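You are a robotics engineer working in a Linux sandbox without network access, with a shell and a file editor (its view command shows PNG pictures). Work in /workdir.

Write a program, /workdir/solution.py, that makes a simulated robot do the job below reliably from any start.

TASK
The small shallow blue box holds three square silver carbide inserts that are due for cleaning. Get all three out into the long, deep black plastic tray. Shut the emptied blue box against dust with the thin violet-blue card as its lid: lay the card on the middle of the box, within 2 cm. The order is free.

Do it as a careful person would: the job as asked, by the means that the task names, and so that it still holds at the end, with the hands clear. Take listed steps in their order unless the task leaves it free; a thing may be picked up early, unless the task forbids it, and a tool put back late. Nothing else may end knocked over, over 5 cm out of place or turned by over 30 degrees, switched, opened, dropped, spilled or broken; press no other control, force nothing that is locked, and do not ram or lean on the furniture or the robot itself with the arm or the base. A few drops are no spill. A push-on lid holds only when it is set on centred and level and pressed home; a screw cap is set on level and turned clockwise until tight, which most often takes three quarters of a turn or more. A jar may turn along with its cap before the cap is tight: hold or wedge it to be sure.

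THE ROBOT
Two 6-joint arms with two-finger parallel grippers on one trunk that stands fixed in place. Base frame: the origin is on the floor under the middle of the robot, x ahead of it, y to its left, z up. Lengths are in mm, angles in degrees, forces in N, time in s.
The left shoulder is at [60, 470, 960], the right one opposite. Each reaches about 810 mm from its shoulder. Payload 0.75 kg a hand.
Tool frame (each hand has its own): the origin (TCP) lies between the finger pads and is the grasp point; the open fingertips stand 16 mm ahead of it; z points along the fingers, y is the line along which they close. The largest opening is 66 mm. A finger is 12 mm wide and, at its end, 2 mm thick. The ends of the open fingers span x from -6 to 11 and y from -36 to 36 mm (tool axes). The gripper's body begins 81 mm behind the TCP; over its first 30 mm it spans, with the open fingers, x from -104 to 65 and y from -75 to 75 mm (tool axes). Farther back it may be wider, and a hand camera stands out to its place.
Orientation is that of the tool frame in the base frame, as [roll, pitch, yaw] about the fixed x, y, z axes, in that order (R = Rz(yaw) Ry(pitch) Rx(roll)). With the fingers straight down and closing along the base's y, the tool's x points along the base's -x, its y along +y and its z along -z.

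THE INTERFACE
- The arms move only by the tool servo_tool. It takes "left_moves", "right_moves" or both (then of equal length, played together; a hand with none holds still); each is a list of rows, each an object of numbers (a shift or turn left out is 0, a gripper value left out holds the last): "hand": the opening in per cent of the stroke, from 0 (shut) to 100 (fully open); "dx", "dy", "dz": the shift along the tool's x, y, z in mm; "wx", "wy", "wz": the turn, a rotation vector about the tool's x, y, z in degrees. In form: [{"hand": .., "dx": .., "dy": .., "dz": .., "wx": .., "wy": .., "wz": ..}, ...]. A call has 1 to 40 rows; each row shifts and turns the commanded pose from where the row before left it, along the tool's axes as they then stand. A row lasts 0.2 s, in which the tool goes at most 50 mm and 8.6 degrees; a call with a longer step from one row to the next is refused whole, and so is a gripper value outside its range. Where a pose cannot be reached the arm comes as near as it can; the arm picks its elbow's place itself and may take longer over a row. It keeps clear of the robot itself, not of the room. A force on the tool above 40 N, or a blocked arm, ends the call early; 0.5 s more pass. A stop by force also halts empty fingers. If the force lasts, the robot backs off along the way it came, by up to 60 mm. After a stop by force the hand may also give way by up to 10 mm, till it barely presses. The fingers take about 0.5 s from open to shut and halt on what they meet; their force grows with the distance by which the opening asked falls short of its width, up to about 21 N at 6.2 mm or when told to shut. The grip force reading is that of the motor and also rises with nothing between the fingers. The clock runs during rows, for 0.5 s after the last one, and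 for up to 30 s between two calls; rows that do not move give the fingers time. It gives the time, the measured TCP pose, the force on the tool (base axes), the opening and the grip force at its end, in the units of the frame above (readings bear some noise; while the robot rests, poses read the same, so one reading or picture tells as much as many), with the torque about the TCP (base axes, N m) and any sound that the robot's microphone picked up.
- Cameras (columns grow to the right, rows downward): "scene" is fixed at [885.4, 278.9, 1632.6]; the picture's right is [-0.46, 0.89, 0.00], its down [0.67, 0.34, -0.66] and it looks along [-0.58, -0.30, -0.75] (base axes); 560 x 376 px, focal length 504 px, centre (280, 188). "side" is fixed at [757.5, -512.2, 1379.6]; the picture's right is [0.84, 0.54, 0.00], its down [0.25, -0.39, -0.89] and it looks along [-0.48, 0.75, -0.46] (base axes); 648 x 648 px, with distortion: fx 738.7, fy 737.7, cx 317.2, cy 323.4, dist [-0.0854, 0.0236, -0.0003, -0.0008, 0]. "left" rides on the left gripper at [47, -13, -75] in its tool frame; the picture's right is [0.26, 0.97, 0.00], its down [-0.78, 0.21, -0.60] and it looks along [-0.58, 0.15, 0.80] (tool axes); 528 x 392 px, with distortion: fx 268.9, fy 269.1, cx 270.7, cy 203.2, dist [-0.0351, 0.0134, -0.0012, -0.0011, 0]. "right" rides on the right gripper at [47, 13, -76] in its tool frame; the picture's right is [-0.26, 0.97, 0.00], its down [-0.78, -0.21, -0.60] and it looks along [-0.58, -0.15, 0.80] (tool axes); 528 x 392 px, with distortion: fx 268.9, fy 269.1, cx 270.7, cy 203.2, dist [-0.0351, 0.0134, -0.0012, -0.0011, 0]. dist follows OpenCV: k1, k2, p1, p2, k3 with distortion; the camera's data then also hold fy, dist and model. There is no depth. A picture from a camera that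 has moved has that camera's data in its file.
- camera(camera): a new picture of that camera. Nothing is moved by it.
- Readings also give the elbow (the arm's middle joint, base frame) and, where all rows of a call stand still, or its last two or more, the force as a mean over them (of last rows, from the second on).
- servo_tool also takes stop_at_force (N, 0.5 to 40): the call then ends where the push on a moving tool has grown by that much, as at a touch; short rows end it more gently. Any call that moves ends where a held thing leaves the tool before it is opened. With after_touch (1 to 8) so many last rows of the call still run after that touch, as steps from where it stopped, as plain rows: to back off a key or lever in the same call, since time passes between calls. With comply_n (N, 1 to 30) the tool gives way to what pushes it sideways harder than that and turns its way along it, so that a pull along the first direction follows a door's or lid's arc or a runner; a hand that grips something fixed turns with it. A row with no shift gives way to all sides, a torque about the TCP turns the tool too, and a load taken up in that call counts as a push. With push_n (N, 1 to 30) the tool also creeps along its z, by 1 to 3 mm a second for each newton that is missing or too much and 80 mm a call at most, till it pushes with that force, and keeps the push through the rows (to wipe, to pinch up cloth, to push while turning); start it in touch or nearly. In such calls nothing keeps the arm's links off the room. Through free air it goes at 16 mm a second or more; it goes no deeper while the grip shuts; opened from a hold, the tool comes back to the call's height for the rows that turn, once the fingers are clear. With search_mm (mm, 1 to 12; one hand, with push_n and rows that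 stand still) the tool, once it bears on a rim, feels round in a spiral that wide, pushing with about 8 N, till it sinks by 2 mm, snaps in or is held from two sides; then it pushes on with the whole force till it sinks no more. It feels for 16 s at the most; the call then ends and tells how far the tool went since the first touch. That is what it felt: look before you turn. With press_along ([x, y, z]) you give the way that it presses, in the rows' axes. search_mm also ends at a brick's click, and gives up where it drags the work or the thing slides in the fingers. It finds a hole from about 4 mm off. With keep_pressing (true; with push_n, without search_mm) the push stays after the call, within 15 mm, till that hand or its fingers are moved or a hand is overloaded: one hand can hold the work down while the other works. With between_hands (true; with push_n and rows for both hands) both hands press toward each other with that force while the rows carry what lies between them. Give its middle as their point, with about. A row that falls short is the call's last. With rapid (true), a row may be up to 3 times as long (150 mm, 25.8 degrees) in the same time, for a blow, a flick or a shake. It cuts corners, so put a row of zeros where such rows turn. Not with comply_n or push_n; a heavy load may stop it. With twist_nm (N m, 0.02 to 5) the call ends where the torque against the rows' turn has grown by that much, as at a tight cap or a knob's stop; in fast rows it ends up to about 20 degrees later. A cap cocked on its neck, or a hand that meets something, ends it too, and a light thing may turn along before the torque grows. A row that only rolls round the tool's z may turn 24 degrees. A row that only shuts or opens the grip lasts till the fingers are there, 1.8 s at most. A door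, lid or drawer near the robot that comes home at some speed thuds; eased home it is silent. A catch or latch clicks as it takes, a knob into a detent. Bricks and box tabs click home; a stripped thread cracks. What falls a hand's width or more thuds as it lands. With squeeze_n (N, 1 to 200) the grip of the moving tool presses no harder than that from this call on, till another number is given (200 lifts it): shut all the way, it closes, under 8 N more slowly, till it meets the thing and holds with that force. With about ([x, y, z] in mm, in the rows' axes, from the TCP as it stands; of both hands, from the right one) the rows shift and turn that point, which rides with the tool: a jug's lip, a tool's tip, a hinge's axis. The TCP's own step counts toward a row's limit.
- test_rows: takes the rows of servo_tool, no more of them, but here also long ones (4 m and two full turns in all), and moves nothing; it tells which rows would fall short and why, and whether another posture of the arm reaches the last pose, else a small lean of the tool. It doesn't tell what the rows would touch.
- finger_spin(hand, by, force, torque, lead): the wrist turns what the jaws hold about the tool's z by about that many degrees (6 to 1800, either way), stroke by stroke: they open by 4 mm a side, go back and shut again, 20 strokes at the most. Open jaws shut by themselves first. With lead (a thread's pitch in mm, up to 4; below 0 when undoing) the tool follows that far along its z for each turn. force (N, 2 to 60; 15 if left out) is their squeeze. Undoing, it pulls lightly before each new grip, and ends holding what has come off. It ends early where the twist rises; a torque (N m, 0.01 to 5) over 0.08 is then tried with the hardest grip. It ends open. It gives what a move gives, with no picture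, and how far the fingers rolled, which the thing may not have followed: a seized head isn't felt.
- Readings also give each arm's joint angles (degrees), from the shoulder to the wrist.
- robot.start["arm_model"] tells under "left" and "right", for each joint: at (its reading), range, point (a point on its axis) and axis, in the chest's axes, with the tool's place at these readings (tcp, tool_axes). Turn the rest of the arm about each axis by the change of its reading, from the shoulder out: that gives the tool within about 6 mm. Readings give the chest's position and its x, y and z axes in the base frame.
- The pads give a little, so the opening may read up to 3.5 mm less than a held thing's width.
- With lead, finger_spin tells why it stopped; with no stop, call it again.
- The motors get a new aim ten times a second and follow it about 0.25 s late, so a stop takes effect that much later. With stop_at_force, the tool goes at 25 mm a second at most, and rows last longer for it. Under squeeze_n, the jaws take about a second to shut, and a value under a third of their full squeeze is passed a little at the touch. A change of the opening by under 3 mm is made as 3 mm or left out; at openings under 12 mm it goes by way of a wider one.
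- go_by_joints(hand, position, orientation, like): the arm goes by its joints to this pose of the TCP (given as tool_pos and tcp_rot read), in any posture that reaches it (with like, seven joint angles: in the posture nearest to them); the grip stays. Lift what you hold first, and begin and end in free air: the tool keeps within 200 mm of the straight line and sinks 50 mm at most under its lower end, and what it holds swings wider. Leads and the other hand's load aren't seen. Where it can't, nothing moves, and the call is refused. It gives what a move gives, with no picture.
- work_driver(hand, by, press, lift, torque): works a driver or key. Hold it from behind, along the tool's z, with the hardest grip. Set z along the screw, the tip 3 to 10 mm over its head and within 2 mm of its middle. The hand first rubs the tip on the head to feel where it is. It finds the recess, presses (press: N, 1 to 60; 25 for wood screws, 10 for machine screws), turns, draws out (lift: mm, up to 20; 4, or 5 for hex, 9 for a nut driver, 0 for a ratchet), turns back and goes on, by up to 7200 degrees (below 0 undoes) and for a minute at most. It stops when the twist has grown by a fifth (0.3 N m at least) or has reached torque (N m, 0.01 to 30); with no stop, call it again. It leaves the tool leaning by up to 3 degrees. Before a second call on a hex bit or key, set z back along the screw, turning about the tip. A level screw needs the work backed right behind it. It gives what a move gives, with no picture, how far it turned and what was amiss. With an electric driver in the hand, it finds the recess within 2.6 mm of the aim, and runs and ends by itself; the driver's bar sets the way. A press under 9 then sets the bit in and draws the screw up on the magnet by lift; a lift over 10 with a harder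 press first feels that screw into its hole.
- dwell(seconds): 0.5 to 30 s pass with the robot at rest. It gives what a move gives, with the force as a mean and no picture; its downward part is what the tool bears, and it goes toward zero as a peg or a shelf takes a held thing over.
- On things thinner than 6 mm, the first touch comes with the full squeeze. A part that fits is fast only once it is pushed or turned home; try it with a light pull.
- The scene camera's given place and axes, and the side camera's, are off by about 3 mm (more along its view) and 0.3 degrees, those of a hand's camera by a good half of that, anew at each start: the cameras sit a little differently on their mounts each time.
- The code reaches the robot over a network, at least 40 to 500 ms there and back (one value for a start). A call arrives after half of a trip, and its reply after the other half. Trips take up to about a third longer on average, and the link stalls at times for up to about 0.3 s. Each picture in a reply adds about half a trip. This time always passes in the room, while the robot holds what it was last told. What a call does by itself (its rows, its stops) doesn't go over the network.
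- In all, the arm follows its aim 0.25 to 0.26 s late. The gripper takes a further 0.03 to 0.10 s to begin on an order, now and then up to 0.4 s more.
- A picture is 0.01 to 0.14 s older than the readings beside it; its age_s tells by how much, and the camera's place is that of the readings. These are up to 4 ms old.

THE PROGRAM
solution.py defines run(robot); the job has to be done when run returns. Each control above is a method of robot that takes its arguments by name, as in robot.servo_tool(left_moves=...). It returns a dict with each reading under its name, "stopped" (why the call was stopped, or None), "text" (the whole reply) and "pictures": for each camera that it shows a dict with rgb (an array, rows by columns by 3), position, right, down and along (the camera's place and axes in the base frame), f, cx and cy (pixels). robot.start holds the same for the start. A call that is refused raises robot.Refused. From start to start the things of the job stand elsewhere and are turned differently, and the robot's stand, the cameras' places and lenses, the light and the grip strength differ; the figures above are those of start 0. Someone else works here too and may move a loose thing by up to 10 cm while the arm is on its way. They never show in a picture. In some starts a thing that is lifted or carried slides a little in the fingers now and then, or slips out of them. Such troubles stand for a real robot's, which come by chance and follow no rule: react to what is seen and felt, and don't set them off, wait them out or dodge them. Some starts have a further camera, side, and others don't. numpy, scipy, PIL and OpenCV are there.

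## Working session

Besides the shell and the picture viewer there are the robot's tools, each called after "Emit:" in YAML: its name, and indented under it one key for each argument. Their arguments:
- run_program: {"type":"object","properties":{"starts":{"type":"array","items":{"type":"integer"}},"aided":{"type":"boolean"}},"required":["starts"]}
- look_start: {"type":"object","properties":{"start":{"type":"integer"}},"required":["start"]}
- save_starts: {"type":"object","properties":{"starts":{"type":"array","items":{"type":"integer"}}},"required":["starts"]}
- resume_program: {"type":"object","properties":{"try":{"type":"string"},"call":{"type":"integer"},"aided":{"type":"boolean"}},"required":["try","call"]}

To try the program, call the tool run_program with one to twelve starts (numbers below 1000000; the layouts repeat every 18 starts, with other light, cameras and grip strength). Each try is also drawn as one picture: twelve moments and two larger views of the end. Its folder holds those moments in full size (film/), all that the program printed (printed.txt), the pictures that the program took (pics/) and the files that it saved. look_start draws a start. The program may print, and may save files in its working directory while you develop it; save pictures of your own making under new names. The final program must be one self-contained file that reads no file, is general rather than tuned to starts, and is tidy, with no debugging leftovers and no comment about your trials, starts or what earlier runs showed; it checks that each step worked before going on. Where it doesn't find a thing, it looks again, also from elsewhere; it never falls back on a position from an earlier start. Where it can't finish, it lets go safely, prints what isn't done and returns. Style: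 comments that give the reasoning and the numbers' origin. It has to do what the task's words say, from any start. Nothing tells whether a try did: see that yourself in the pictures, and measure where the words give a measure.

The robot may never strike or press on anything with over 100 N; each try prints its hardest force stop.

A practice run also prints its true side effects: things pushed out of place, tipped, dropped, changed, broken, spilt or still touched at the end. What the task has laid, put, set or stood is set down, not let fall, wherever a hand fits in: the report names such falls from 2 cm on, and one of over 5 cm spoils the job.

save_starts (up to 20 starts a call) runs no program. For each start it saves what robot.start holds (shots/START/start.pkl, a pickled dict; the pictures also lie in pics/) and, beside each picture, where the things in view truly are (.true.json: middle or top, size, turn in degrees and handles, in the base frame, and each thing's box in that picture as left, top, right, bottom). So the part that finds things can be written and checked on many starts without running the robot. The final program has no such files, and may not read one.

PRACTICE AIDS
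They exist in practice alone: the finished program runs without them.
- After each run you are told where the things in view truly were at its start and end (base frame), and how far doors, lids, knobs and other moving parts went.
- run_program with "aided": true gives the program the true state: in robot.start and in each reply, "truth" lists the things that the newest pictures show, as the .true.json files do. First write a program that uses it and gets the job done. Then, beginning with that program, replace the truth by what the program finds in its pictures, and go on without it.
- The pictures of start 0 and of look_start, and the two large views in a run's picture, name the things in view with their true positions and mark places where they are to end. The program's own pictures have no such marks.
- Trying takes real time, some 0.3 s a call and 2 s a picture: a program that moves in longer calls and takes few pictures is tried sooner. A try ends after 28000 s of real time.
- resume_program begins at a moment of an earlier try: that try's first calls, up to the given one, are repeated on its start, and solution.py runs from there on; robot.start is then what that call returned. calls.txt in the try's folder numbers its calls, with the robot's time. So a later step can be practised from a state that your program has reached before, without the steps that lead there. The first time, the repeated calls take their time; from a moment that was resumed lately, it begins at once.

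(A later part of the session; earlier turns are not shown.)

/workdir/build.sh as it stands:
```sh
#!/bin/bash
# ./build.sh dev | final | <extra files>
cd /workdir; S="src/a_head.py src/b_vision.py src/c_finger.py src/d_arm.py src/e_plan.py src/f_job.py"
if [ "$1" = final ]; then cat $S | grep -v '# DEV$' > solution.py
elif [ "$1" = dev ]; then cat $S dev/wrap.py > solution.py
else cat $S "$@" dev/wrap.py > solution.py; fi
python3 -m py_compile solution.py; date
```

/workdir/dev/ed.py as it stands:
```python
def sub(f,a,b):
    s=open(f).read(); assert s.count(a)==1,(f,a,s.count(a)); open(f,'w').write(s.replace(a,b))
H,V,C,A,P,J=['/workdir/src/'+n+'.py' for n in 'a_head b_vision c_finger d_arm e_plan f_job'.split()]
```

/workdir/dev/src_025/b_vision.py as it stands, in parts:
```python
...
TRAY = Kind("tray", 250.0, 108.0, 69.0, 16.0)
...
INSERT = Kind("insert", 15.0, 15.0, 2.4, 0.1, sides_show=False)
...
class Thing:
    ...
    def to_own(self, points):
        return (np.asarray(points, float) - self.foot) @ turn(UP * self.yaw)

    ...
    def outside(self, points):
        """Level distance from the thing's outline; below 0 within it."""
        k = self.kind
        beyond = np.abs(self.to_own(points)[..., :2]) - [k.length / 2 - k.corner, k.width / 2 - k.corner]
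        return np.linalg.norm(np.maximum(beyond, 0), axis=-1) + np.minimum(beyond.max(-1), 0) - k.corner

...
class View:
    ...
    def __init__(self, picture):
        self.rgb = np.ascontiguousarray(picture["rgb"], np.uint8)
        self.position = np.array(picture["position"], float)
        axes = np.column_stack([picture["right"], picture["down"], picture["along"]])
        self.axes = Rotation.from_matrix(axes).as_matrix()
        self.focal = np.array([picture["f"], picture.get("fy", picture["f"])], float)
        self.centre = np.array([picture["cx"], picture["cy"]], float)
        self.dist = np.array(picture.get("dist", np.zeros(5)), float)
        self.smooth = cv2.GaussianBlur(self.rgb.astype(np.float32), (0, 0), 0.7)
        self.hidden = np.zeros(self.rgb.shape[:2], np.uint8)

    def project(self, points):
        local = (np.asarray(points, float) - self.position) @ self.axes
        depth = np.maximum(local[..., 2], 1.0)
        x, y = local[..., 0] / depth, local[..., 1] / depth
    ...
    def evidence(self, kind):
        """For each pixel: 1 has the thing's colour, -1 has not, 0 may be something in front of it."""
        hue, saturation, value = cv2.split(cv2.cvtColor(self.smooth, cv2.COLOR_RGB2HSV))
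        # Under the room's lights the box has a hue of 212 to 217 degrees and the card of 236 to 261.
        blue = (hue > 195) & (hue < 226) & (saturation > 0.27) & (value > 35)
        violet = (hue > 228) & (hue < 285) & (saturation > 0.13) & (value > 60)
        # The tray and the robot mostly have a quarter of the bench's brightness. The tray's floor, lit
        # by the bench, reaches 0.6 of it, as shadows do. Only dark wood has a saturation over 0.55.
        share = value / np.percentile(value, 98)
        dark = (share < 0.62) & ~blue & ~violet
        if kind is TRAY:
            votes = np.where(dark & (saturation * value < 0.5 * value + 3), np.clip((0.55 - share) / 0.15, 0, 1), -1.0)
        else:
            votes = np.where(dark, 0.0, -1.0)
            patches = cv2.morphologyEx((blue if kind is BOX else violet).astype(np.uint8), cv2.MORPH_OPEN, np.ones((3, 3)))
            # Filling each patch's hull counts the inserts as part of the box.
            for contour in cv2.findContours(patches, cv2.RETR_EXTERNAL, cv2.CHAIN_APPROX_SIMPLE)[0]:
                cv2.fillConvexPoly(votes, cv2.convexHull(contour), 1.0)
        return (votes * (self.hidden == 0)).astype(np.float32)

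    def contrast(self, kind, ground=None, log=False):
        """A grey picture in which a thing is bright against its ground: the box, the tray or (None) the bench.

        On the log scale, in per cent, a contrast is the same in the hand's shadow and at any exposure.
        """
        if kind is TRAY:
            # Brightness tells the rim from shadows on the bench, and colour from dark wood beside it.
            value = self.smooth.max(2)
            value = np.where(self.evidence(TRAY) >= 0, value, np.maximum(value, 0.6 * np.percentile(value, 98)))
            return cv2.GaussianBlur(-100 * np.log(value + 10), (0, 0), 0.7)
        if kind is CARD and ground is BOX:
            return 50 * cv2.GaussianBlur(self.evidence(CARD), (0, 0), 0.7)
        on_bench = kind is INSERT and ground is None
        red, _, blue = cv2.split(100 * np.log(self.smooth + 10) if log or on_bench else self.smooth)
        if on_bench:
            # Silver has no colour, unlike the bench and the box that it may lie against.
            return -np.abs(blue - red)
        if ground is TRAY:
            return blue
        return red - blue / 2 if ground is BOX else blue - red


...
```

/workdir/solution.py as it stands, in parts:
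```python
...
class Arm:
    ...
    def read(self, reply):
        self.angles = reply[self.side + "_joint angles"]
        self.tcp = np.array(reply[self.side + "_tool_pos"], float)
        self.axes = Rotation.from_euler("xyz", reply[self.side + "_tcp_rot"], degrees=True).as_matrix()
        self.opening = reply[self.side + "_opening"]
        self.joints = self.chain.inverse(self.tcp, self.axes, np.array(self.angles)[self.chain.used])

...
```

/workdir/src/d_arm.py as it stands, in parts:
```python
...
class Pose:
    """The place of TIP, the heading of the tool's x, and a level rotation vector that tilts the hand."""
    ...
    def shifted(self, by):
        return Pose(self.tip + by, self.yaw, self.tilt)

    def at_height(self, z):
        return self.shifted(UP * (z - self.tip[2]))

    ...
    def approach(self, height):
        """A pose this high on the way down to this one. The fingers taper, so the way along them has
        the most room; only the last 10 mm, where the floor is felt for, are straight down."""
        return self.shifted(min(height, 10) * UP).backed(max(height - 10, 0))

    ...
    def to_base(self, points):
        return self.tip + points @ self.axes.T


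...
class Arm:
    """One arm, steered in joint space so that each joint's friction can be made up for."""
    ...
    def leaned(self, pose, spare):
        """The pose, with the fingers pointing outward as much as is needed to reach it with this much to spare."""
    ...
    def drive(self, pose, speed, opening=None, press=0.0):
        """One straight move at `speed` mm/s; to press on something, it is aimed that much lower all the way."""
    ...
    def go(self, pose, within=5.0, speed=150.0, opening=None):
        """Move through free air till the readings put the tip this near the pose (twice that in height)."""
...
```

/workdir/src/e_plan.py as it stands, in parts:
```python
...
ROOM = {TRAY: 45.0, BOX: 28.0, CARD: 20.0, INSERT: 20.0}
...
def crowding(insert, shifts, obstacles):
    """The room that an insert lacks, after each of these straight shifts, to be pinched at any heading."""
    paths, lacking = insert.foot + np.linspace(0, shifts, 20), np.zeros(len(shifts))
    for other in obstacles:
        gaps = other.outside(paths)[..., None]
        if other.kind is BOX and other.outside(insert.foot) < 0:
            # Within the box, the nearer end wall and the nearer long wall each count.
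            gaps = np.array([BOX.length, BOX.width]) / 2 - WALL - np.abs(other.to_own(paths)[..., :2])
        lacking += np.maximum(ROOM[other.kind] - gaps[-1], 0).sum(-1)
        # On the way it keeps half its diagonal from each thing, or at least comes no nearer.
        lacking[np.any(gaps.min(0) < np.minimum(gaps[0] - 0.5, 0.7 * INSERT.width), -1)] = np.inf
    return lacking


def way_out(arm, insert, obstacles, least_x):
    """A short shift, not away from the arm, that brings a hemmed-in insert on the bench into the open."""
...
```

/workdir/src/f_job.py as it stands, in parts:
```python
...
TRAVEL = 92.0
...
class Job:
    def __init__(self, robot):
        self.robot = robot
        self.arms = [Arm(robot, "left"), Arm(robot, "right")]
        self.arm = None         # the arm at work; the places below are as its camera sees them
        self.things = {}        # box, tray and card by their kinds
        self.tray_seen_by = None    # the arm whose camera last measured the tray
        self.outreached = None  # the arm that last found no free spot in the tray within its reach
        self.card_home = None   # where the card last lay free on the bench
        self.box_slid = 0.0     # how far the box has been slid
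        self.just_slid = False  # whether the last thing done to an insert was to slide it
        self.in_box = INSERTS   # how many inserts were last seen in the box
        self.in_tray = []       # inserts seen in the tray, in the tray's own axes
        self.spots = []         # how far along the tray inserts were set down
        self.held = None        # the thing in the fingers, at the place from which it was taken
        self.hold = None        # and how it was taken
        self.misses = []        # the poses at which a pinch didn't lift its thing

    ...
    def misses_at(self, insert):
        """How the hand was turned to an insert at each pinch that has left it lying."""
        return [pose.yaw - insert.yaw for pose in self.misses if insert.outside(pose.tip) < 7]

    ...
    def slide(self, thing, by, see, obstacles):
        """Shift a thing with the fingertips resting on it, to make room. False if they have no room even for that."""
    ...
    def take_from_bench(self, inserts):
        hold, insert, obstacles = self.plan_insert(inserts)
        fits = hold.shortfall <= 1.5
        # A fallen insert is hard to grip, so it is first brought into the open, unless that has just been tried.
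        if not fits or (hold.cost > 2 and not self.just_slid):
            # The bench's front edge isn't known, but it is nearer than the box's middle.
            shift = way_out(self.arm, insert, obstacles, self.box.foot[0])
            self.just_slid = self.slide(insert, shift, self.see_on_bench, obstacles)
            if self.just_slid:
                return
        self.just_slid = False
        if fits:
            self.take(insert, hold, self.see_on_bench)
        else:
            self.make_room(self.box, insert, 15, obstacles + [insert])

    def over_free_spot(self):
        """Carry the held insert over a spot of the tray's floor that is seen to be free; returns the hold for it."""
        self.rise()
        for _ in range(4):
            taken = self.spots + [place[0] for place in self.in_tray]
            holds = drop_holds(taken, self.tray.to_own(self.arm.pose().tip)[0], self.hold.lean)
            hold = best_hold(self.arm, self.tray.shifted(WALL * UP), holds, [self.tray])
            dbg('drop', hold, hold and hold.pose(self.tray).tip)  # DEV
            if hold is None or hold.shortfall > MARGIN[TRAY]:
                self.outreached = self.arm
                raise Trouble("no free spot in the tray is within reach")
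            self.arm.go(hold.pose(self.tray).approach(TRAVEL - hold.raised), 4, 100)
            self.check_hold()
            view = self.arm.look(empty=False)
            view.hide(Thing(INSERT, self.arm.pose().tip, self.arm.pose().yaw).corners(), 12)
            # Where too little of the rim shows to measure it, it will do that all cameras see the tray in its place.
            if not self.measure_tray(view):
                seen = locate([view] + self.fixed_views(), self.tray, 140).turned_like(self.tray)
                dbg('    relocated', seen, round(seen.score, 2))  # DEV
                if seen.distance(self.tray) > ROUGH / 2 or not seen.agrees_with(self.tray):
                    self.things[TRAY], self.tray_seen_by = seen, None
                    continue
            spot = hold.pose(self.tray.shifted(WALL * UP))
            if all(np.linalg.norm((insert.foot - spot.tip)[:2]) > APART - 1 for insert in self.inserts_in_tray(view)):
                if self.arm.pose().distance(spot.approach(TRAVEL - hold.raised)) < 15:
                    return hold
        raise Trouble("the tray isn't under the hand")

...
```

View /tmp/m.png

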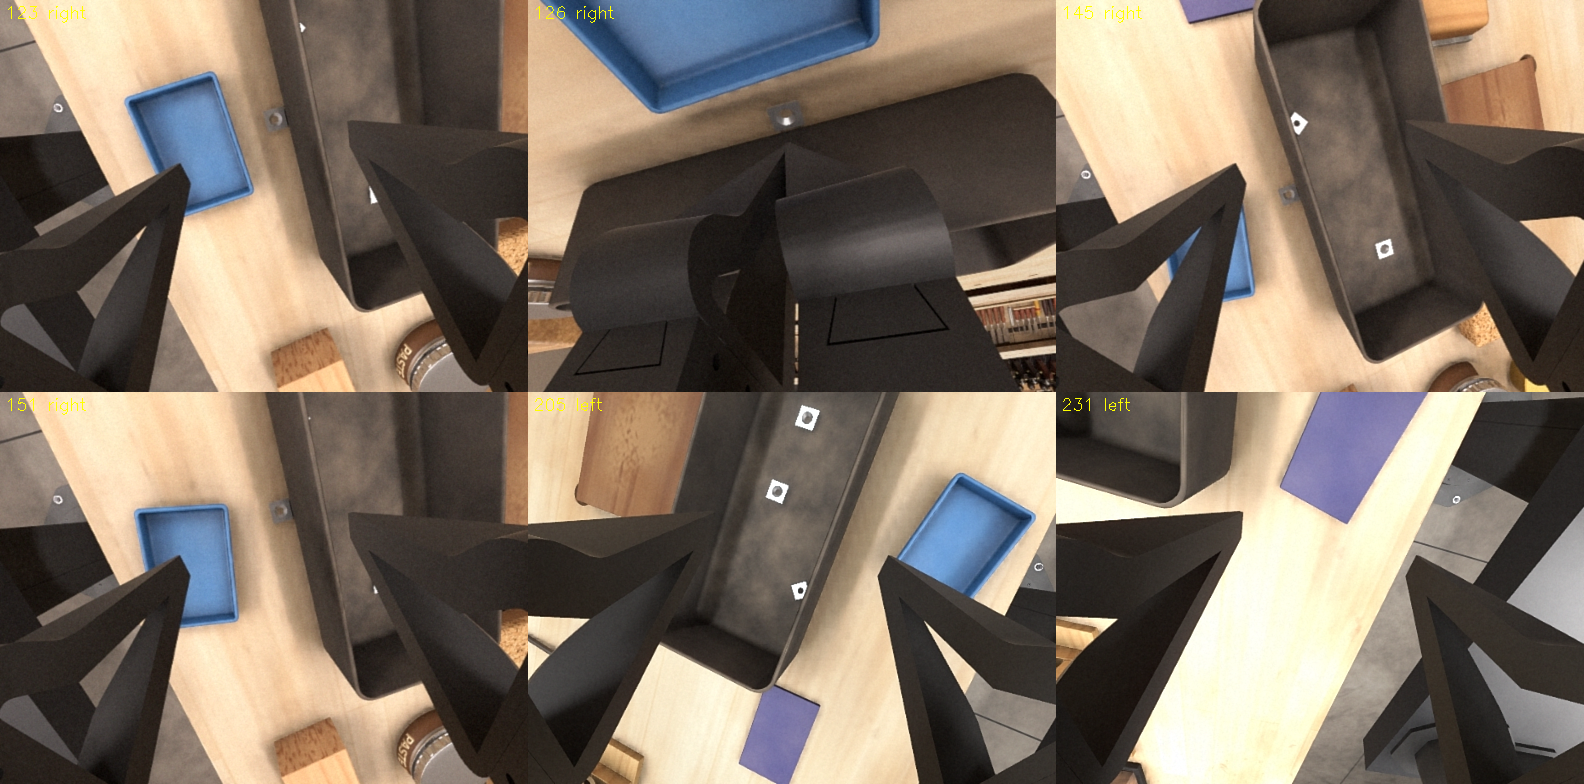

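```bash
cd /workdir && cp -r src dev/src_030 && python3 - <<'E'
import sys; sys.path.insert(0,'dev')
from ed import *
sub(V,'''        self.hidden = np.zeros(self.rgb.shape[:2], np.uint8)
''','''        self.hidden = np.zeros(self.rgb.shape[:2], np.uint8)
        # The bench's brightness. Where its red is overexposed, its blue tells it: red is about 1.35 times that.
        red, _, blue = cv2.split(self.smooth)
        self.bright = np.percentile(np.maximum(self.smooth.max(2), 1.35 * blue * (red > 250)), 98)
''')
sub(V,"share = value / np.percentile(value, 98)","share = value / self.bright")
sub(V,"np.maximum(value, 0.6 * np.percentile(value, 98))","np.maximum(value, 0.6 * self.bright)")
sub(P,'''        # On the way it keeps half its diagonal from each thing, or at least comes no nearer.
        lacking[np.any(gaps.min(0) < np.minimum(gaps[0] - 0.5, 0.7 * INSERT.width), -1)] = np.inf
''','''        # On the way, it and a fingertip need about 0.6 of that room; where it has less, it mustn't come nearer.
        lacking[np.any(gaps.min(0) < np.minimum(gaps[0] - 0.5, 0.6 * ROOM[other.kind]), -1)] = np.inf
''')
sub(J,'''        # A fallen insert is hard to grip, so it is first brought into the open, unless that has just been tried.
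        if not fits or (hold.cost > 2 and not self.just_slid):
            # The bench's front edge isn't known, but it is nearer than the box's middle.
            shift = way_out(self.arm, insert, obstacles, self.box.foot[0])
            self.just_slid = self.slide(insert, shift, self.see_on_bench, obstacles)
            if self.just_slid:
                return
        self.just_slid = False
        if fits:
''','''        # Where a cramped pinch has missed twice, the next one is to be made in the open.
        if not fits or (hold.cost > 2 and len(self.misses_at(insert)) % 3 == 2):
            # The bench's front edge isn't known, but it is nearer than the box's middle.
            shift = way_out(self.arm, insert, obstacles, self.box.foot[0])
            passing = [other.shifted(-share * shift) for other in obstacles for share in np.linspace(0, 1, 5)]
            self.misses.append(hold.pose(insert))
            if self.slide(insert, shift, self.see_on_bench, passing):
                return
        if fits:
''')
sub(J,"        self.just_slid = False  # whether the last thing done to an insert was to slide it\n","")
sub(J,'''            self.arm.go(hold.pose(self.tray).approach(TRAVEL - hold.raised), 4, 100)
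''','''            above = hold.pose(self.tray).approach(TRAVEL - hold.raised)
            self.cross_to_tray(above)
            self.arm.go(above, 4, 100)
''')
sub(J,'''    def over_free_spot(self):
''','''    def cross_to_tray(self, goal):
        """Take the shortest way till 30 mm within the tray's rim, before the wrist turns: there a slip does no harm."""
        pose = self.arm.pose()
        if self.tray.outside(pose.tip) > 0:
            limit = np.array([TRAY.length / 2 - 30, TRAY.width / 2 - 30, 0])
            tip = self.tray.to_base(np.clip(self.tray.to_own(pose.tip), -limit, limit))
            self.arm.drive(self.arm.leaned(Pose(tip, pose.yaw, pose.tilt).at_height(goal.tip[2]), Arm.EASY), 100)

    def over_free_spot(self):
''')
E
sed -n '/def take_from_bench/,/def put_in_tray/p' src/f_job.py
```

```text
    def take_from_bench(self, inserts):
        hold, insert, obstacles = self.plan_insert(inserts)
        fits = hold.shortfall <= 1.5
        # Where a cramped pinch has missed twice, the next one is to be made in the open.
        if not fits or (hold.cost > 2 and len(self.misses_at(insert)) % 3 == 2):
            # The bench's front edge isn't known, but it is nearer than the box's middle.
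            shift = way_out(self.arm, insert, obstacles, self.box.foot[0])
            passing = [other.shifted(-share * shift) for other in obstacles for share in np.linspace(0, 1, 5)]
            self.misses.append(hold.pose(insert))
            if self.slide(insert, shift, self.see_on_bench, passing):
                return
        if fits:
            self.take(insert, hold, self.see_on_bench)
        else:
            self.make_room(self.box, insert, 15, obstacles + [insert])

    def cross_to_tray(self, goal):
        """Take the shortest way till 30 mm within the tray's rim, before the wrist turns: there a slip does no harm."""
        pose = self.arm.pose()
        if self.tray.outside(pose.tip) > 0:
            limit = np.array([TRAY.length / 2 - 30, TRAY.width / 2 - 30, 0])
            tip = self.tray.to_base(np.clip(self.tray.to_own(pose.tip), -limit, limit))
            self.arm.drive(self.arm.leaned(Pose(tip, pose.yaw, pose.tilt).at_height(goal.tip[2]), Arm.EASY), 100)

    def over_free_spot(self):
        """Carry the held insert over a spot of the tray's floor that is seen to be free; returns the hold for it."""
        self.rise()
        for _ in range(4):
            taken = self.spots + [place[0] for place in self.in_tray]
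            holds = drop_holds(taken, self.tray.to_own(self.arm.pose().tip)[0], self.hold.lean)
            hold = best_hold(self.arm, self.tray.shifted(WALL * UP), holds, [self.tray])
            dbg('drop', hold, hold and hold.pose(self.tray).tip)  # DEV
            if hold is None or hold.shortfall > MARGIN[TRAY]:
                self.outreached = self.arm
                raise Trouble("no free spot in the tray is within reach")
            above = hold.pose(self.tray).approach(TRAVEL - hold.raised)
            self.cross_to_tray(above)
            self.arm.go(above, 4, 100)
            self.check_hold()
            view = self.arm.look(empty=False)
            view.hide(Thing(INSERT, self.arm.pose().tip, self.arm.pose().yaw).corners(), 12)
            # Where too little of the rim shows to measure it, it will do that all cameras see the tray in its place.
            if not self.measure_tray(view):
                seen = locate([view] + self.fixed_views(), self.tray, 140).turned_like(self.tray)
                dbg('    relocated', seen, round(seen.score, 2))  # DEV
                if seen.distance(self.tray) > ROUGH / 2 or not seen.agrees_with(self.tray):
                    self.things[TRAY], self.tray_seen_by = seen, None
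                    continue
            spot = hold.pose(self.tray.shifted(WALL * UP))
            if all(np.linalg.norm((insert.foot - spot.tip)[:2]) > APART - 1 for insert in self.inserts_in_tray(view)):
                if self.arm.pose().distance(spot.approach(TRAVEL - hold.raised)) < 15:
                    return hold
        raise Trouble("the tray isn't under the hand")

    def put_in_tray(self):
```

```bash
cd /workdir && ls && wc -l src/*.py && ./build.sh dev && python3 -c "import ast;ast.parse(open('solution.py').read())" && cat src/a_head.py
```

```text
__pycache__
build.sh
dev
pics
runs
shots
solution.py
src
start0
summ.py
   51 src/a_head.py
  391 src/b_vision.py
   81 src/c_finger.py
  329 src/d_arm.py
  190 src/e_plan.py
  697 src/f_job.py
 1739 total
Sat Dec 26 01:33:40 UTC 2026
"""Move three carbide inserts from the blue box into the black tray, then shut the box with the card.

Units are mm, degrees, N and s; places are in the base frame unless a comment says otherwise.
"""
from functools import cache
from itertools import pairwise, product

import cv2
import numpy as np
from scipy.spatial.transform import Rotation

UP = np.array([0.0, 0.0, 1.0])


class Trouble(Exception):
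    """A step that didn't work."""


# ---------------------------------------------------------------- geometry

def turn(vector):
    """Rotation matrix of a rotation vector in degrees."""
    return cv2.Rodrigues(np.radians(np.array(vector, float)))[0]


def turn_of(matrix):
    """Rotation vector, in degrees, of a rotation matrix."""
    return Rotation.from_matrix(matrix).as_rotvec(degrees=True)


def unit(vector):
    return vector / max(np.linalg.norm(vector), 1e-9)


def heading(yaw):
    """Level unit vector at this angle from the base's x."""
    return np.array([np.cos(np.radians(yaw)), np.sin(np.radians(yaw)), 0.0])


def wrap(angle, period):
    """The angle brought into +-period/2."""
    return (angle + period / 2) % period - period / 2


def rounded_outline(length, width, radius, z):
    """Points round a rectangle with rounded corners, its length along x."""
    points = []
    for start, sx, sy in ((0, 1, 1), (90, -1, 1), (180, -1, -1), (270, 1, -1)):
        corner = np.array([sx * (length / 2 - radius), sy * (width / 2 - radius), z])
        points += [corner + radius * heading(start + a) for a in (0, 30, 60, 90)]
    return np.array(points)
```

```bash
cd /workdir && cat src/f_job.py
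```

```text
# ---------------------------------------------------------------- the job

INSERTS = 3
# The middle and the reach of the part of the bench that the arms can work on. The height is a first
# guess only: the hand camera measures it, and the fingers feel for it.
BENCH, BENCH_REACH = np.array([450.0, 0.0, 880.0]), 380.0
# The fingertips cross the bench this high: the tray is 69 mm tall and nothing near it over 76.
TRAVEL = 92.0
# Things are lifted this high, 15 mm over the box's rim.
LIFT = BOX.height + 15
# A firm hold on a few grams of carbide; the card is squeezed no harder than its weight needs.
SQUEEZE = {INSERT: 12.0, CARD: 8.0}
# Openings that tell of a hold. The pads give, so a thing reads up to 3.5 mm under its width. An insert
# may be held askew, up to its diagonal, or may have tipped up and be held by its faces. The box is
# only 6 mm wider than the card and mustn't be taken for it.
HELD_AT = {INSERT: ((10.5, 22.0), (1.0, 3.5)), CARD: ((49.5, 57.5),)}
# The task allows the card 20 mm from the box's middle; 8 are left for the measuring error. So near
# the middle, its centre of mass is within the walls that carry it, and it can only lie flat.
LID_WITHIN = 12.0
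# The box may be slid this far in all to make room: nothing may end 50 mm out of place.
BOX_PLAY = 40.0


class Job:
    def __init__(self, robot):
        self.robot = robot
        self.arms = [Arm(robot, "left"), Arm(robot, "right")]
        self.arm = None         # the arm at work; the places below are as its camera sees them
        self.things = {}        # box, tray and card by their kinds
        self.tray_seen_by = None    # the arm whose camera last measured the tray
        self.outreached = None  # the arm that last found no free spot in the tray within its reach
        self.card_home = None   # where the card last lay free on the bench
        self.box_slid = 0.0     # how far the box has been slid
        self.in_box = INSERTS   # how many inserts were last seen in the box
        self.in_tray = []       # inserts seen in the tray, in the tray's own axes
        self.spots = []         # how far along the tray inserts were set down
        self.held = None        # the thing in the fingers, at the place from which it was taken
        self.hold = None        # and how it was taken
        self.misses = []        # the poses at which a pinch didn't lift its thing

    box = property(lambda self: self.things[BOX])
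    tray = property(lambda self: self.things[TRAY])
    card = property(lambda self: self.things[CARD])
    bench = property(lambda self: self.box.foot[2] if BOX in self.things else BENCH[2])

    # -- arms

    def rise(self):
        """Back along the fingers to the travelling height."""
        pose = self.arm.pose()
        if pose.tip[2] < self.bench + TRAVEL - 10:
            self.arm.go(pose.backed(self.bench + TRAVEL - pose.tip[2]), 8, 80)

    def park(self):
        """Both hands high beside their own shoulders, clear of the work and of the fixed cameras' view."""
        if self.arm:
            self.rise()
        for arm in self.arms:
            pose = Pose(arm.chain.shoulder + [200, -90 * arm.sign, 160], 180)
            if arm.pose().distance(pose) > 30:
                arm.go(pose, 20, 200, STROKE)

    def arm_for(self, *things):
        """The arm whose shoulder is nearest to all of these things; the one at work may be 20 mm farther."""
        def way(arm, thing):
            if thing.kind is TRAY and arm is self.outreached:
                return np.inf
            # Either end of the tray will do.
            ends = (-70, 70) if thing.kind is TRAY else (0,)
            return min(np.linalg.norm(thing.to_base([end, 0, 0]) - arm.chain.shoulder) for end in ends)

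        return min(self.arms, key=lambda arm: max(way(arm, thing) for thing in things) - 20 * (arm is self.arm))

    def use(self, arm):
        if arm is not self.arm:
            self.park()
            self.arm = arm

    def look_from(self, point, height=100.0):
        """Take the open, empty hand over a point and look at it."""
        self.rise()
        self.arm.go(self.arm.vantage(np.r_[point[:2], self.bench], height), opening=STROKE)
        return self.arm.look()

    # -- finding things

    def fixed_views(self):
        views = []
        for name in ("scene", "side"):
            if name in self.robot.start["pictures"]:
                views.append(View(self.robot.camera(camera=name)["pictures"][name]))
                for arm in self.arms:
                    arm.hide_in(views[-1])
        return views

    def survey(self, *kinds, doubted=None):
        """Find things to about a centimetre with the fixed cameras or, where these fail or are doubted, with the hands'."""
        self.park()
        views = self.fixed_views()
        for kind in kinds:
            thing = locate(views, Thing(kind, BENCH, 0), BENCH_REACH)
            dbg('survey', thing, round(thing.score, 2))  # DEV
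            if thing.score < (0.45 if kind is TRAY else 0.2) or kind is doubted:
                thing = self.search(kind, thing)
            known = self.things.get(kind, thing)
            # A thing that is about where it was keeps its finer measurement.
            if kind not in self.things or kind is doubted or not thing.agrees_with(known):
                self.things[kind] = thing.turned_like(known)
                if kind is TRAY:
                    self.tray_seen_by = None

    def search(self, kind, hint):
        """Look for a thing from high over the bench, first where a hint of it showed."""
        points = [hint.foot] if hint.score > 0.05 else []
        points += [BENCH + [x, y, 0] for y in (200, 50, -100, -250) for x in (-100, 70)]
        working = self.arm
        try:
            for point in points:
                self.use(self.arms[int(point[1] < 0)])
                thing = locate([self.look_from(point, 180)], Thing(kind, point, 0), 200)
                dbg('search', thing, round(thing.score, 2))  # DEV
                if thing.score > 0.45:
                    return thing
            raise Trouble("the %s is nowhere to be seen" % kind.name)
        finally:
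            self.park()
            self.arm = working

    def gap_to_box(self, card):
        """Level distance from the card's outline to the box's; below 0, how far it reaches over it."""
        return self.box.outside(card.to_base(CARD.rim)).min()

    def over_box(self, card):
        return self.gap_to_box(card) < 0

    def measure(self, view, kind, fine=True):
        """Measure the box or the card in a hand view, where it was or (not `fine`) anywhere near. True if it is there."""
        for other in (TRAY, CARD):
            if other is not kind:
                view.hide(self.things[other].corners(), 2)
        rough = locate([view], self.things[kind], *((15, 6) if fine else (130,)))
        # A corner will do to steer the camera toward it, but it takes a quarter of it to tell its height.
        if rough.score < (0.25 if fine else 0.03):
            return False
        if kind is CARD and self.gap_to_box(rough) < 10:
            # At the box the card may lie aslant, so there it can't serve to level the hand.
            fitted, _ = refine(view, rough, rough.foot, height=12.0, tilt=2.0, ground=BOX)
            dbg('    at box', fitted, '%.2f/%.2f' % (rough.score, fitted.score), turn_of(_))  # DEV
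        else:
            fitted = self.arm.level_by(view, rough)
        if fitted.score < GOOD_FIT:
            return False
        self.things[kind] = fitted.turned_like(self.things[kind])
        return True

    def visit(self, kind):
        """Measure the box or the card from right above it, wherever it has got to. Returns the view."""
        for attempt in range(4):
            before = self.things[kind]
            view = self.look_from(before.foot)
            if not self.measure(view, kind, fine=False):
                # The tray and the card may be what hides it.
                self.survey(*dict.fromkeys((TRAY, CARD, kind)), doubted=kind if attempt == 2 else None)
            elif self.things[kind].distance(before) < 25:
                return view
        raise Trouble("the hand camera can't make out the %s" % kind.name)

    def measure_tray(self, view):
        """Measure the tray in a view from above it. True if it is about where it was."""
        fitted = fit_tray(view, self.tray.at_height(self.bench), self.arm.tcp)
        dbg('    tray', fitted, '%.2f' % fitted.score, 'wrong %.2f' % contradicted(view, fitted))  # DEV
        if fitted.score < 0.5 or contradicted(view, fitted) > 0.15:
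            return False
        self.things[TRAY], self.tray_seen_by = fitted, self.arm
        return True

    def inserts_in_tray(self, view):
        """Add the inserts that a view shows in the tray to the known ones; returns those in view."""
        found = sure(find_inserts(view, self.tray, self.tray.foot + WALL * UP, TRAY.length / 2))
        places, unmatched = [self.tray.to_own(insert.foot) for insert in found], self.in_tray
        for place in places:
            # From one view to the next a place may differ by over 10 mm; none must be counted twice.
            unmatched = sorted(unmatched, key=lambda old: np.linalg.norm(old - place))
            if unmatched and np.linalg.norm(unmatched[0] - place) < APART + 4:
                unmatched.pop(0)
        self.in_tray = places + unmatched
        dbg('    in tray', found, len(self.in_tray))  # DEV
        return found

    def visit_tray(self, along=None):
        """Measure the tray from above a point this far along it; by default, the point nearest to the box."""
        for attempt in range(4):
            where = np.clip(self.tray.to_own(self.box.foot)[0], -60, 60) if along is None else along
            view = self.look_from(self.tray.to_base([where, 0, 0]), 130 + 15 * attempt)
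            if self.measure_tray(view):
                return self.inserts_in_tray(view)
            self.survey(TRAY, doubted=TRAY if attempt == 2 else None)
        raise Trouble("the hand camera can't make out the tray")

    def count_in_tray(self):
        """Count the inserts in the tray anew: over where they were set and, while any is missing, from end to end."""
        self.in_tray = []
        for along in [np.mean(self.spots or [0]), 70, -70]:
            if self.missing():
                self.visit_tray(along)

    def missing(self):
        return self.in_box + len(self.in_tray) < INSERTS

    # -- taking and setting down

    def take(self, thing, hold, see, depth=7.0):
        """Pinch a thing by its edges and lift it; `see` measures it anew at each stage.

        The fingertips go down till they bear on the thing's floor, or are `depth` below it.
        """
        dbg('take', thing, hold)  # DEV
        self.rise()
        self.arm.go(hold.pose(thing).approach(TRAVEL))
        # At 30 mm the tip is above the box's walls; at 7 it is above inserts and card.
        for height, within in ((30, 2.0), (7, 1.2)):
            for _ in range(3):
                self.arm.go(hold.pose(thing).approach(height), within, 70, hold.opening)
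                thing = see(thing)
                dbg('  hover', height, 'err', self.arm.pose().tip - hold.pose(thing).approach(height).tip)  # DEV
                if self.arm.pose().distance(hold.pose(thing).approach(height)) < 1.5 * within:
                    break
        self.arm.lower(hold.pose(thing).tip[2], depth)
        pose = hold.pose(see(thing))
        off = (self.arm.pose().tip - pose.tip) @ Pose(pose.tip, pose.yaw).axes
        dbg('  down: off', off, 'tilt', self.arm.pose().tilt - pose.tilt)  # DEV
        if abs(off[1]) > (hold.opening - thing.kind.width) / 2 + 0.5 or abs(off[0]) > 0.3 * thing.kind.length:
            raise Trouble("the fingers came down beside the %s" % thing.kind.name)
        self.pinch(thing.kind, snap=thing.kind is INSERT and bool(self.misses_at(thing)))
        self.misses.append(pose)
        self.held, self.hold = thing, hold
        dbg('  grip', self.arm.opening, self.arm.pose().tip)  # DEV
        self.check_hold()
        self.arm.go(self.arm.pose().approach(self.bench + LIFT - pose.tip[2]), 5, 40)
        self.check_hold()
        self.misses.pop()

    def misses_at(self, insert):
        """How the hand was turned to an insert at each pinch that has left it lying."""
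        return [pose.yaw - insert.yaw for pose in self.misses if insert.outside(pose.tip) < 7]

    def pinch(self, kind, snap):
        if snap:
            # A fallen insert may lie upside down and offer only its bevels, which squeeze it out of a firm
            # grip. The pads get a bite on them by snapping shut, and keep it under a light squeeze.
            self.arm.grip(0, squeeze_n=200)
        self.arm.grip(0, squeeze_n=SQUEEZE[kind] / (2 if snap else 1))
        # Friction under the fingertips can stall so light a squeeze: then they are eased, bit by bit.
        for lead in (-0.2, -0.8, -1.3, -1.7):
            if self.arm.opening > kind.width:
                dbg('  STALL', self.arm.opening, self.arm.pose().tip)  # DEV
                self.arm.ease(lead, 5)

    def holding(self):
        return self.held is not None and any(low < self.arm.opening < high for low, high in HELD_AT[self.held.kind])

    def check_hold(self):
        if not self.holding():
            raise Trouble("the %s isn't in the fingers" % self.held.kind.name)

    def let_go(self):
        """Open by 3.5 mm beside each finger, and rise."""
        self.arm.grip(max(self.arm.opening, self.held.kind.width) + 7)
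        self.held = None
        self.arm.go(self.arm.pose().approach(20), 5, 40)
        self.rise()

    def set_down(self, floor):
        """Lower the held thing till it bears, within 8 mm of the expected height, and let go."""
        if not self.arm.lower(floor, 8):
            raise Trouble("found nothing to set the %s on" % self.held.kind.name)
        self.arm.ease()
        self.check_hold()
        self.let_go()

    def rest_on(self, thing, hold, see):
        """Bring the fingertips down on a thing till they bear lightly."""
        self.rise()
        self.arm.go(hold.pose(thing).approach(TRAVEL), opening=hold.opening)
        self.arm.go(hold.pose(thing).approach(28), 3, 70)
        pose = hold.pose(see(thing))
        self.arm.go(pose.approach(7), 1.5, 70)
        self.arm.lower(pose.tip[2], 6)

    def slide(self, thing, by, see, obstacles):
        """Shift a thing with the fingertips resting on it, to make room. False if they have no room even for that."""
        hold = best_hold(self.arm, thing, sliding_holds(thing.kind), obstacles)
        dbg('slide', thing, by, hold)  # DEV
        if hold is None or hold.shortfall > 3 or np.linalg.norm(by) < 3:
            return False
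        self.rest_on(thing, hold, see)
        # A leaning card sinks as it slides. Aiming 5 mm too deep keeps a few newtons on the tips.
        sink = max(thing.foot[2] - self.bench, 0) / 2 * (thing.kind is CARD)
< truncated lines 301-395 >
...opening + 4)
        self.arm.go(self.arm.pose().approach(25), 5, 40)

    def take_from_box(self, inserts):
        hold, insert, obstacles = self.plan_insert(inserts)
        if hold.shortfall <= 3:
            self.take(insert, hold, self.see_in_box)
        elif hold.blocker.kind is TRAY:
            self.make_room(self.box, self.tray, hold.shortfall + 8, obstacles + [insert])
        else:
            self.draw(insert, obstacles)

    def take_from_bench(self, inserts):
        hold, insert, obstacles = self.plan_insert(inserts)
        fits = hold.shortfall <= 1.5
        # Where a cramped pinch has missed twice, the next one is to be made in the open.
        if not fits or (hold.cost > 2 and len(self.misses_at(insert)) % 3 == 2):
            # The bench's front edge isn't known, but it is nearer than the box's middle.
            shift = way_out(self.arm, insert, obstacles, self.box.foot[0])
            passing = [other.shifted(-share * shift) for other in obstacles for share in np.linspace(0, 1, 5)]
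            self.misses.append(hold.pose(insert))
            if self.slide(insert, shift, self.see_on_bench, passing):
                return
        if fits:
            self.take(insert, hold, self.see_on_bench)
        else:
            self.make_room(self.box, insert, 15, obstacles + [insert])

    def cross_to_tray(self, goal):
        """Take the shortest way till 30 mm within the tray's rim, before the wrist turns: there a slip does no harm."""
        pose = self.arm.pose()
        if self.tray.outside(pose.tip) > 0:
            limit = np.array([TRAY.length / 2 - 30, TRAY.width / 2 - 30, 0])
            tip = self.tray.to_base(np.clip(self.tray.to_own(pose.tip), -limit, limit))
            self.arm.drive(self.arm.leaned(Pose(tip, pose.yaw, pose.tilt).at_height(goal.tip[2]), Arm.EASY), 100)

    def over_free_spot(self):
        """Carry the held insert over a spot of the tray's floor that is seen to be free; returns the hold for it."""
        self.rise()
        for _ in range(4):
            taken = self.spots + [place[0] for place in self.in_tray]
            holds = drop_holds(taken, self.tray.to_own(self.arm.pose().tip)[0], self.hold.lean)
            hold = best_hold(self.arm, self.tray.shifted(WALL * UP), holds, [self.tray])
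            dbg('drop', hold, hold and hold.pose(self.tray).tip)  # DEV
            if hold is None or hold.shortfall > MARGIN[TRAY]:
                self.outreached = self.arm
                raise Trouble("no free spot in the tray is within reach")
            above = hold.pose(self.tray).approach(TRAVEL - hold.raised)
            self.cross_to_tray(above)
            self.arm.go(above, 4, 100)
            self.check_hold()
            view = self.arm.look(empty=False)
            view.hide(Thing(INSERT, self.arm.pose().tip, self.arm.pose().yaw).corners(), 12)
            # Where too little of the rim shows to measure it, it will do that all cameras see the tray in its place.
            if not self.measure_tray(view):
                seen = locate([view] + self.fixed_views(), self.tray, 140).turned_like(self.tray)
                dbg('    relocated', seen, round(seen.score, 2))  # DEV
                if seen.distance(self.tray) > ROUGH / 2 or not seen.agrees_with(self.tray):
                    self.things[TRAY], self.tray_seen_by = seen, None
                    continue
            spot = hold.pose(self.tray.shifted(WALL * UP))
            if all(np.linalg.norm((insert.foot - spot.tip)[:2]) > APART - 1 for insert in self.inserts_in_tray(view)):
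                if self.arm.pose().distance(spot.approach(TRAVEL - hold.raised)) < 15:
                    return hold
        raise Trouble("the tray isn't under the hand")

    def put_in_tray(self):
        """Set the held insert down on the tray's floor."""
        hold = self.over_free_spot()
        spot = hold.pose(self.tray.shifted(WALL * UP))
        self.spots.append(self.tray.to_own(spot.tip)[0])
        # Centre the hand while it is still above the rim, and again halfway down.
        for height in (TRAVEL - 10 - hold.raised, 40, 10):
            if height < 50 or self.arm.pose().distance(spot.approach(height)) > 3:
                self.arm.go(spot.approach(height), 3, 70)
        self.check_hold()
        if hold.raised:
            self.arm.lower(spot.tip[2], 0)
            self.let_go()
        else:
            self.set_down(spot.tip[2])
        if not any(np.linalg.norm((insert.foot - spot.tip)[:2]) < 16 for insert in self.visit_tray(self.spots[-1])):
            raise Trouble("the insert doesn't show where it was set down")

    def move_an_insert(self):
        """Bring one more insert into the tray. True when there is none left to bring."""
        arm = self.arm_for(self.box, self.tray)
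        if self.holding() and arm is not self.arm:
            self.put_back()
        if not self.holding():
            self.use(arm)
            inserts = self.inserts_in_box()
            # One that has slipped may lie in the tray, where the next mustn't be set on it, or on the bench.
            if self.missing() or not inserts:
                self.count_in_tray()
            if inserts:
                self.take_from_box(inserts)
            elif self.missing() and (strays := self.strays()):
                self.take_from_bench(strays)
            else:
                return True
        if self.holding():
            self.put_in_tray()
        return False

    # -- the card

    def lid(self):
        """The card as it is to lie."""
        return Thing(CARD, self.box.foot + BOX.height * UP, self.box.yaw)

    def handover(self):
        """A place 15 mm off the box's end, where one arm can leave the card for the other."""
        side = np.sign(self.box.to_own(self.card_home.foot)[0])
        return Thing(CARD, self.box.to_base([side * ((BOX.length + CARD.length) / 2 + 15), 0, 0]), self.box.yaw)

    def laying_hold(self, goal, taking):
        """The hold for laying the card on a goal; it keeps the lean, so that the card arrives level."""
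        holds = [Hold(CARD.width + 7, turned, taking.lean, shift=taking.shift) for turned in (0, 180)]
        return best_hold(self.arm, goal, holds, [self.tray])

    def plan_card(self, goal):
        """Holds for taking the card and for laying it on a goal; None if the arm doesn't reach both."""
        # On the box, the fingers can reach below the rim at an end of the card that stands out over it.
        alongs = range(-40, 41, 10) if self.over_box(self.card) else (0,)
        box = self.box.at_height(self.card.foot[2] - (BOX.height / 2 if self.over_box(self.card) else 0))
        takings = (best_hold(self.arm, self.card, card_holds(lean, along), [self.tray, box])
                   for lean, along in product(LEANS, alongs))
        plans = [(taking, self.laying_hold(goal, taking)) for taking in takings if taking]
        return min(filter(all, plans), key=lambda plan: plan[0].cost + plan[1].cost, default=None)

    def card_pose(self, view, goal):
        """The hand's pose that puts the held card on a goal, by where the card now sits in the fingers."""
        now = self.arm.pose()
        level = turn(self.hold.lean * heading(now.yaw - 90) - now.tilt)
        view.position, view.axes = now.tip + level @ (view.position - now.tip), level @ view.axes
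        guess = Thing(CARD, np.zeros(3), now.yaw)
        guess = guess.shifted(now.tip - Hold(0, 0, self.hold.lean, shift=self.hold.shift).pose(guess).tip)
        card, correction = refine(view, locate([view], guess, 20, 6), now.tip, height=3.0, tilt=6.0, reaches=(24, 12, 6, 3))
        dbg('    in hand', card, round(card.score, 2), 'vs', guess, turn_of(correction))  # DEV
        if card.score < 0.5:
            card, correction = guess, np.eye(3)
        swing = turn(UP * wrap(goal.yaw - card.yaw, CARD.period))
        return Pose.of(goal.foot + swing @ (now.tip - card.foot), swing @ correction @ level @ now.axes)

    def carry_card(self, goal):
        """Carry the held card over a goal, low and round the tray so that a slip does no harm."""
        hold = self.laying_hold(goal, self.hold)
        if hold is None:
            raise Trouble("the card's place is out of reach")
        start, end = self.arm.pose(), hold.pose(goal)
        card = (self.held.corners() - self.hold.pose(self.held).tip) @ self.hold.pose(self.held).axes
        points = np.vstack([finger_points(self.arm.opening), BODY, card])
        low, high = self.bench + LIFT, self.bench + TRAVEL
        route = low_route(self.arm, start.at_height(low), end.at_height(low), points, self.tray)
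        dbg('route', route and [pose.tip for pose in route], hold)  # DEV
        for pose in route or [start.at_height(high), end.at_height(high), end.at_height(low)]:
            self.arm.go(pose, 6, 80)
            self.things[CARD] = Thing(CARD, np.r_[pose.tip[:2], self.bench], pose.yaw)
            self.check_hold()

    def check_box_below(self):
        """The held card hides a box that is right below it, so blue in any camera's view tells of a move."""
        views = [self.arm.look(empty=False)] + self.fixed_views()
        for view in views:
            view.hide(self.card.at_height(self.arm.pose().tip[2]).corners(), 2)
        box = locate(views, self.box, 130)
        dbg('    box below', box, round(box.score, 2))  # DEV
        if box.score > 0.12 and box.distance(self.box) > ROUGH:
            self.things[BOX] = box
            raise Trouble("the box has been moved")

    def lay_card(self, goal):
        """Lay the held card down on a goal that it is right above."""
        for gap in (14, 7):
            pose = self.card_pose(self.arm.look(empty=False), goal)
            self.arm.go(pose.shifted(gap * UP), 1.5, 50)
            dbg('  lid err', self.arm.pose().tip - pose.tip, pose.tilt)  # DEV
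            self.check_hold()
        self.set_down(pose.tip[2])
        self.things[CARD] = goal

    def lid_sits(self, view):
        """Whether the card lies on the middle of the box: it is at the rim's height, and no blue shows far from it."""
        view.hide(self.card.corners(), 1)
        # The card hides the box's foot, so only the rim's level counts.
        self.things[BOX] = locate([view], self.box, 40, 6, levels=(1,))
        dbg('lid', self.card, self.box, round(self.box.score, 2))  # DEV
        return (self.card.distance(self.box) < LID_WITHIN and abs(wrap(self.card.yaw - self.box.yaw, 180)) < 10
                and self.card.foot[2] > self.bench + BOX.height / 2)

    def move_card(self, goal):
        """Bring the card to a goal or, where the gripper has no room for that, first make room."""
        plan = self.plan_card(goal)
        if plan is None:
            goal = self.handover()
            plan = self.plan_card(goal)
        dbg('card plan', plan)  # DEV
        if plan is None:
            raise Trouble("the arm doesn't reach both the card and its place")
        taking, laying = plan
        shutting, obstacles = self.over_box(goal), [self.tray, self.box]
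        if shutting and laying.shortfall > 2:
            return self.make_room(self.box, self.tray, laying.shortfall + 5, obstacles)
        if self.over_box(self.card):
            self.card_home = goal
            # The box is wider than the card, so fingertips that come down at its walls must stop above the rim.
            self.take(self.card, taking, self.see_flat, depth=-3.5 if taking.shortfall > 1 else 2.0)
        elif taking.shortfall > 2:
            return self.make_room(self.card, taking.blocker, taking.shortfall + 6, obstacles)
        else:
            self.take(self.card, taking, self.see_flat)
        self.carry_card(goal)
        if shutting:
            self.check_box_below()
        self.lay_card(goal)

    def shut_box(self):
        """One more step toward the card's lying on the box. True when it is seen to lie there."""
        self.free_hand()
        self.use(self.arm_for(self.box, self.card))
        if not self.plan_card(self.lid()):
            self.use(self.arm_for(self.card))
        view = self.visit(CARD)
        if not self.over_box(self.card):
            if self.gap_to_box(self.card) > 10:
                self.card_home = self.card
            if self.inserts_in_box():
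                raise Trouble("the box isn't empty")
            self.move_card(self.lid())
        elif self.lid_sits(view):
            return True
        elif self.box.outside(self.card.foot) > 0:
            # With its middle beyond the walls it leans on the box, and aslant it is safer slid off than lifted.
            self.make_room(self.card, self.box, 12 - self.gap_to_box(self.card), [self.tray])
        else:
            # The box can be measured only with the card off it again.
            self.move_card(self.card_home)
        return False

    # -- the whole

    def put_back(self):
        """Set the held thing down where it came from."""
        if self.held.kind is CARD:
            self.carry_card(self.card_home)
            return self.lay_card(self.card_home)
        pose = self.hold.pose(self.held)
        self.rise()
        for height in (TRAVEL, 30, 8):
            self.arm.go(pose.approach(height), 3, 70)
        self.set_down(pose.tip[2])

    def repeat(self, step, most):
        """Run a step till it says that all is done. Each run looks afresh, so a trouble only costs a turn."""
        for _ in range(most):
            try:
                if self.held and not self.holding():
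                    self.let_go()
                if step():
                    return True
            except Trouble as trouble:
                print("Trying again:", trouble)
                self.tray_seen_by = None
        return False

    def find_all(self):
        self.survey(TRAY, BOX, CARD)
        self.card_home = self.card
        return True

    def free_hand(self):
        if self.holding():
            self.put_back()
        return True

    def withdraw(self):
        self.park()
        return True

    def do(self):
        """Returns what isn't done."""
        if not self.repeat(self.find_all, 2):
            return ["nothing is done: the box, the tray and the card weren't all found"]
        undone = []
        self.repeat(self.move_an_insert, 20)
        self.repeat(self.free_hand, 2)
        if self.in_box or len(self.in_tray) < INSERTS:
            undone.append("only %d of the %d inserts were seen in the tray" % (len(self.in_tray), INSERTS))
        if self.in_box or not self.repeat(self.shut_box, 14):
            undone.append("the box isn't seen to be shut with the card")
        self.repeat(self.free_hand, 2)
        if not self.repeat(self.withdraw, 3):
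            undone.append("the hands aren't clear of the work")
        return undone


def run(robot):
    undone = Job(robot).do()
    for item in undone:
        print("Not done:", item)
    if not undone:
        print("The inserts lie in the tray and the card lies on the box.")
```

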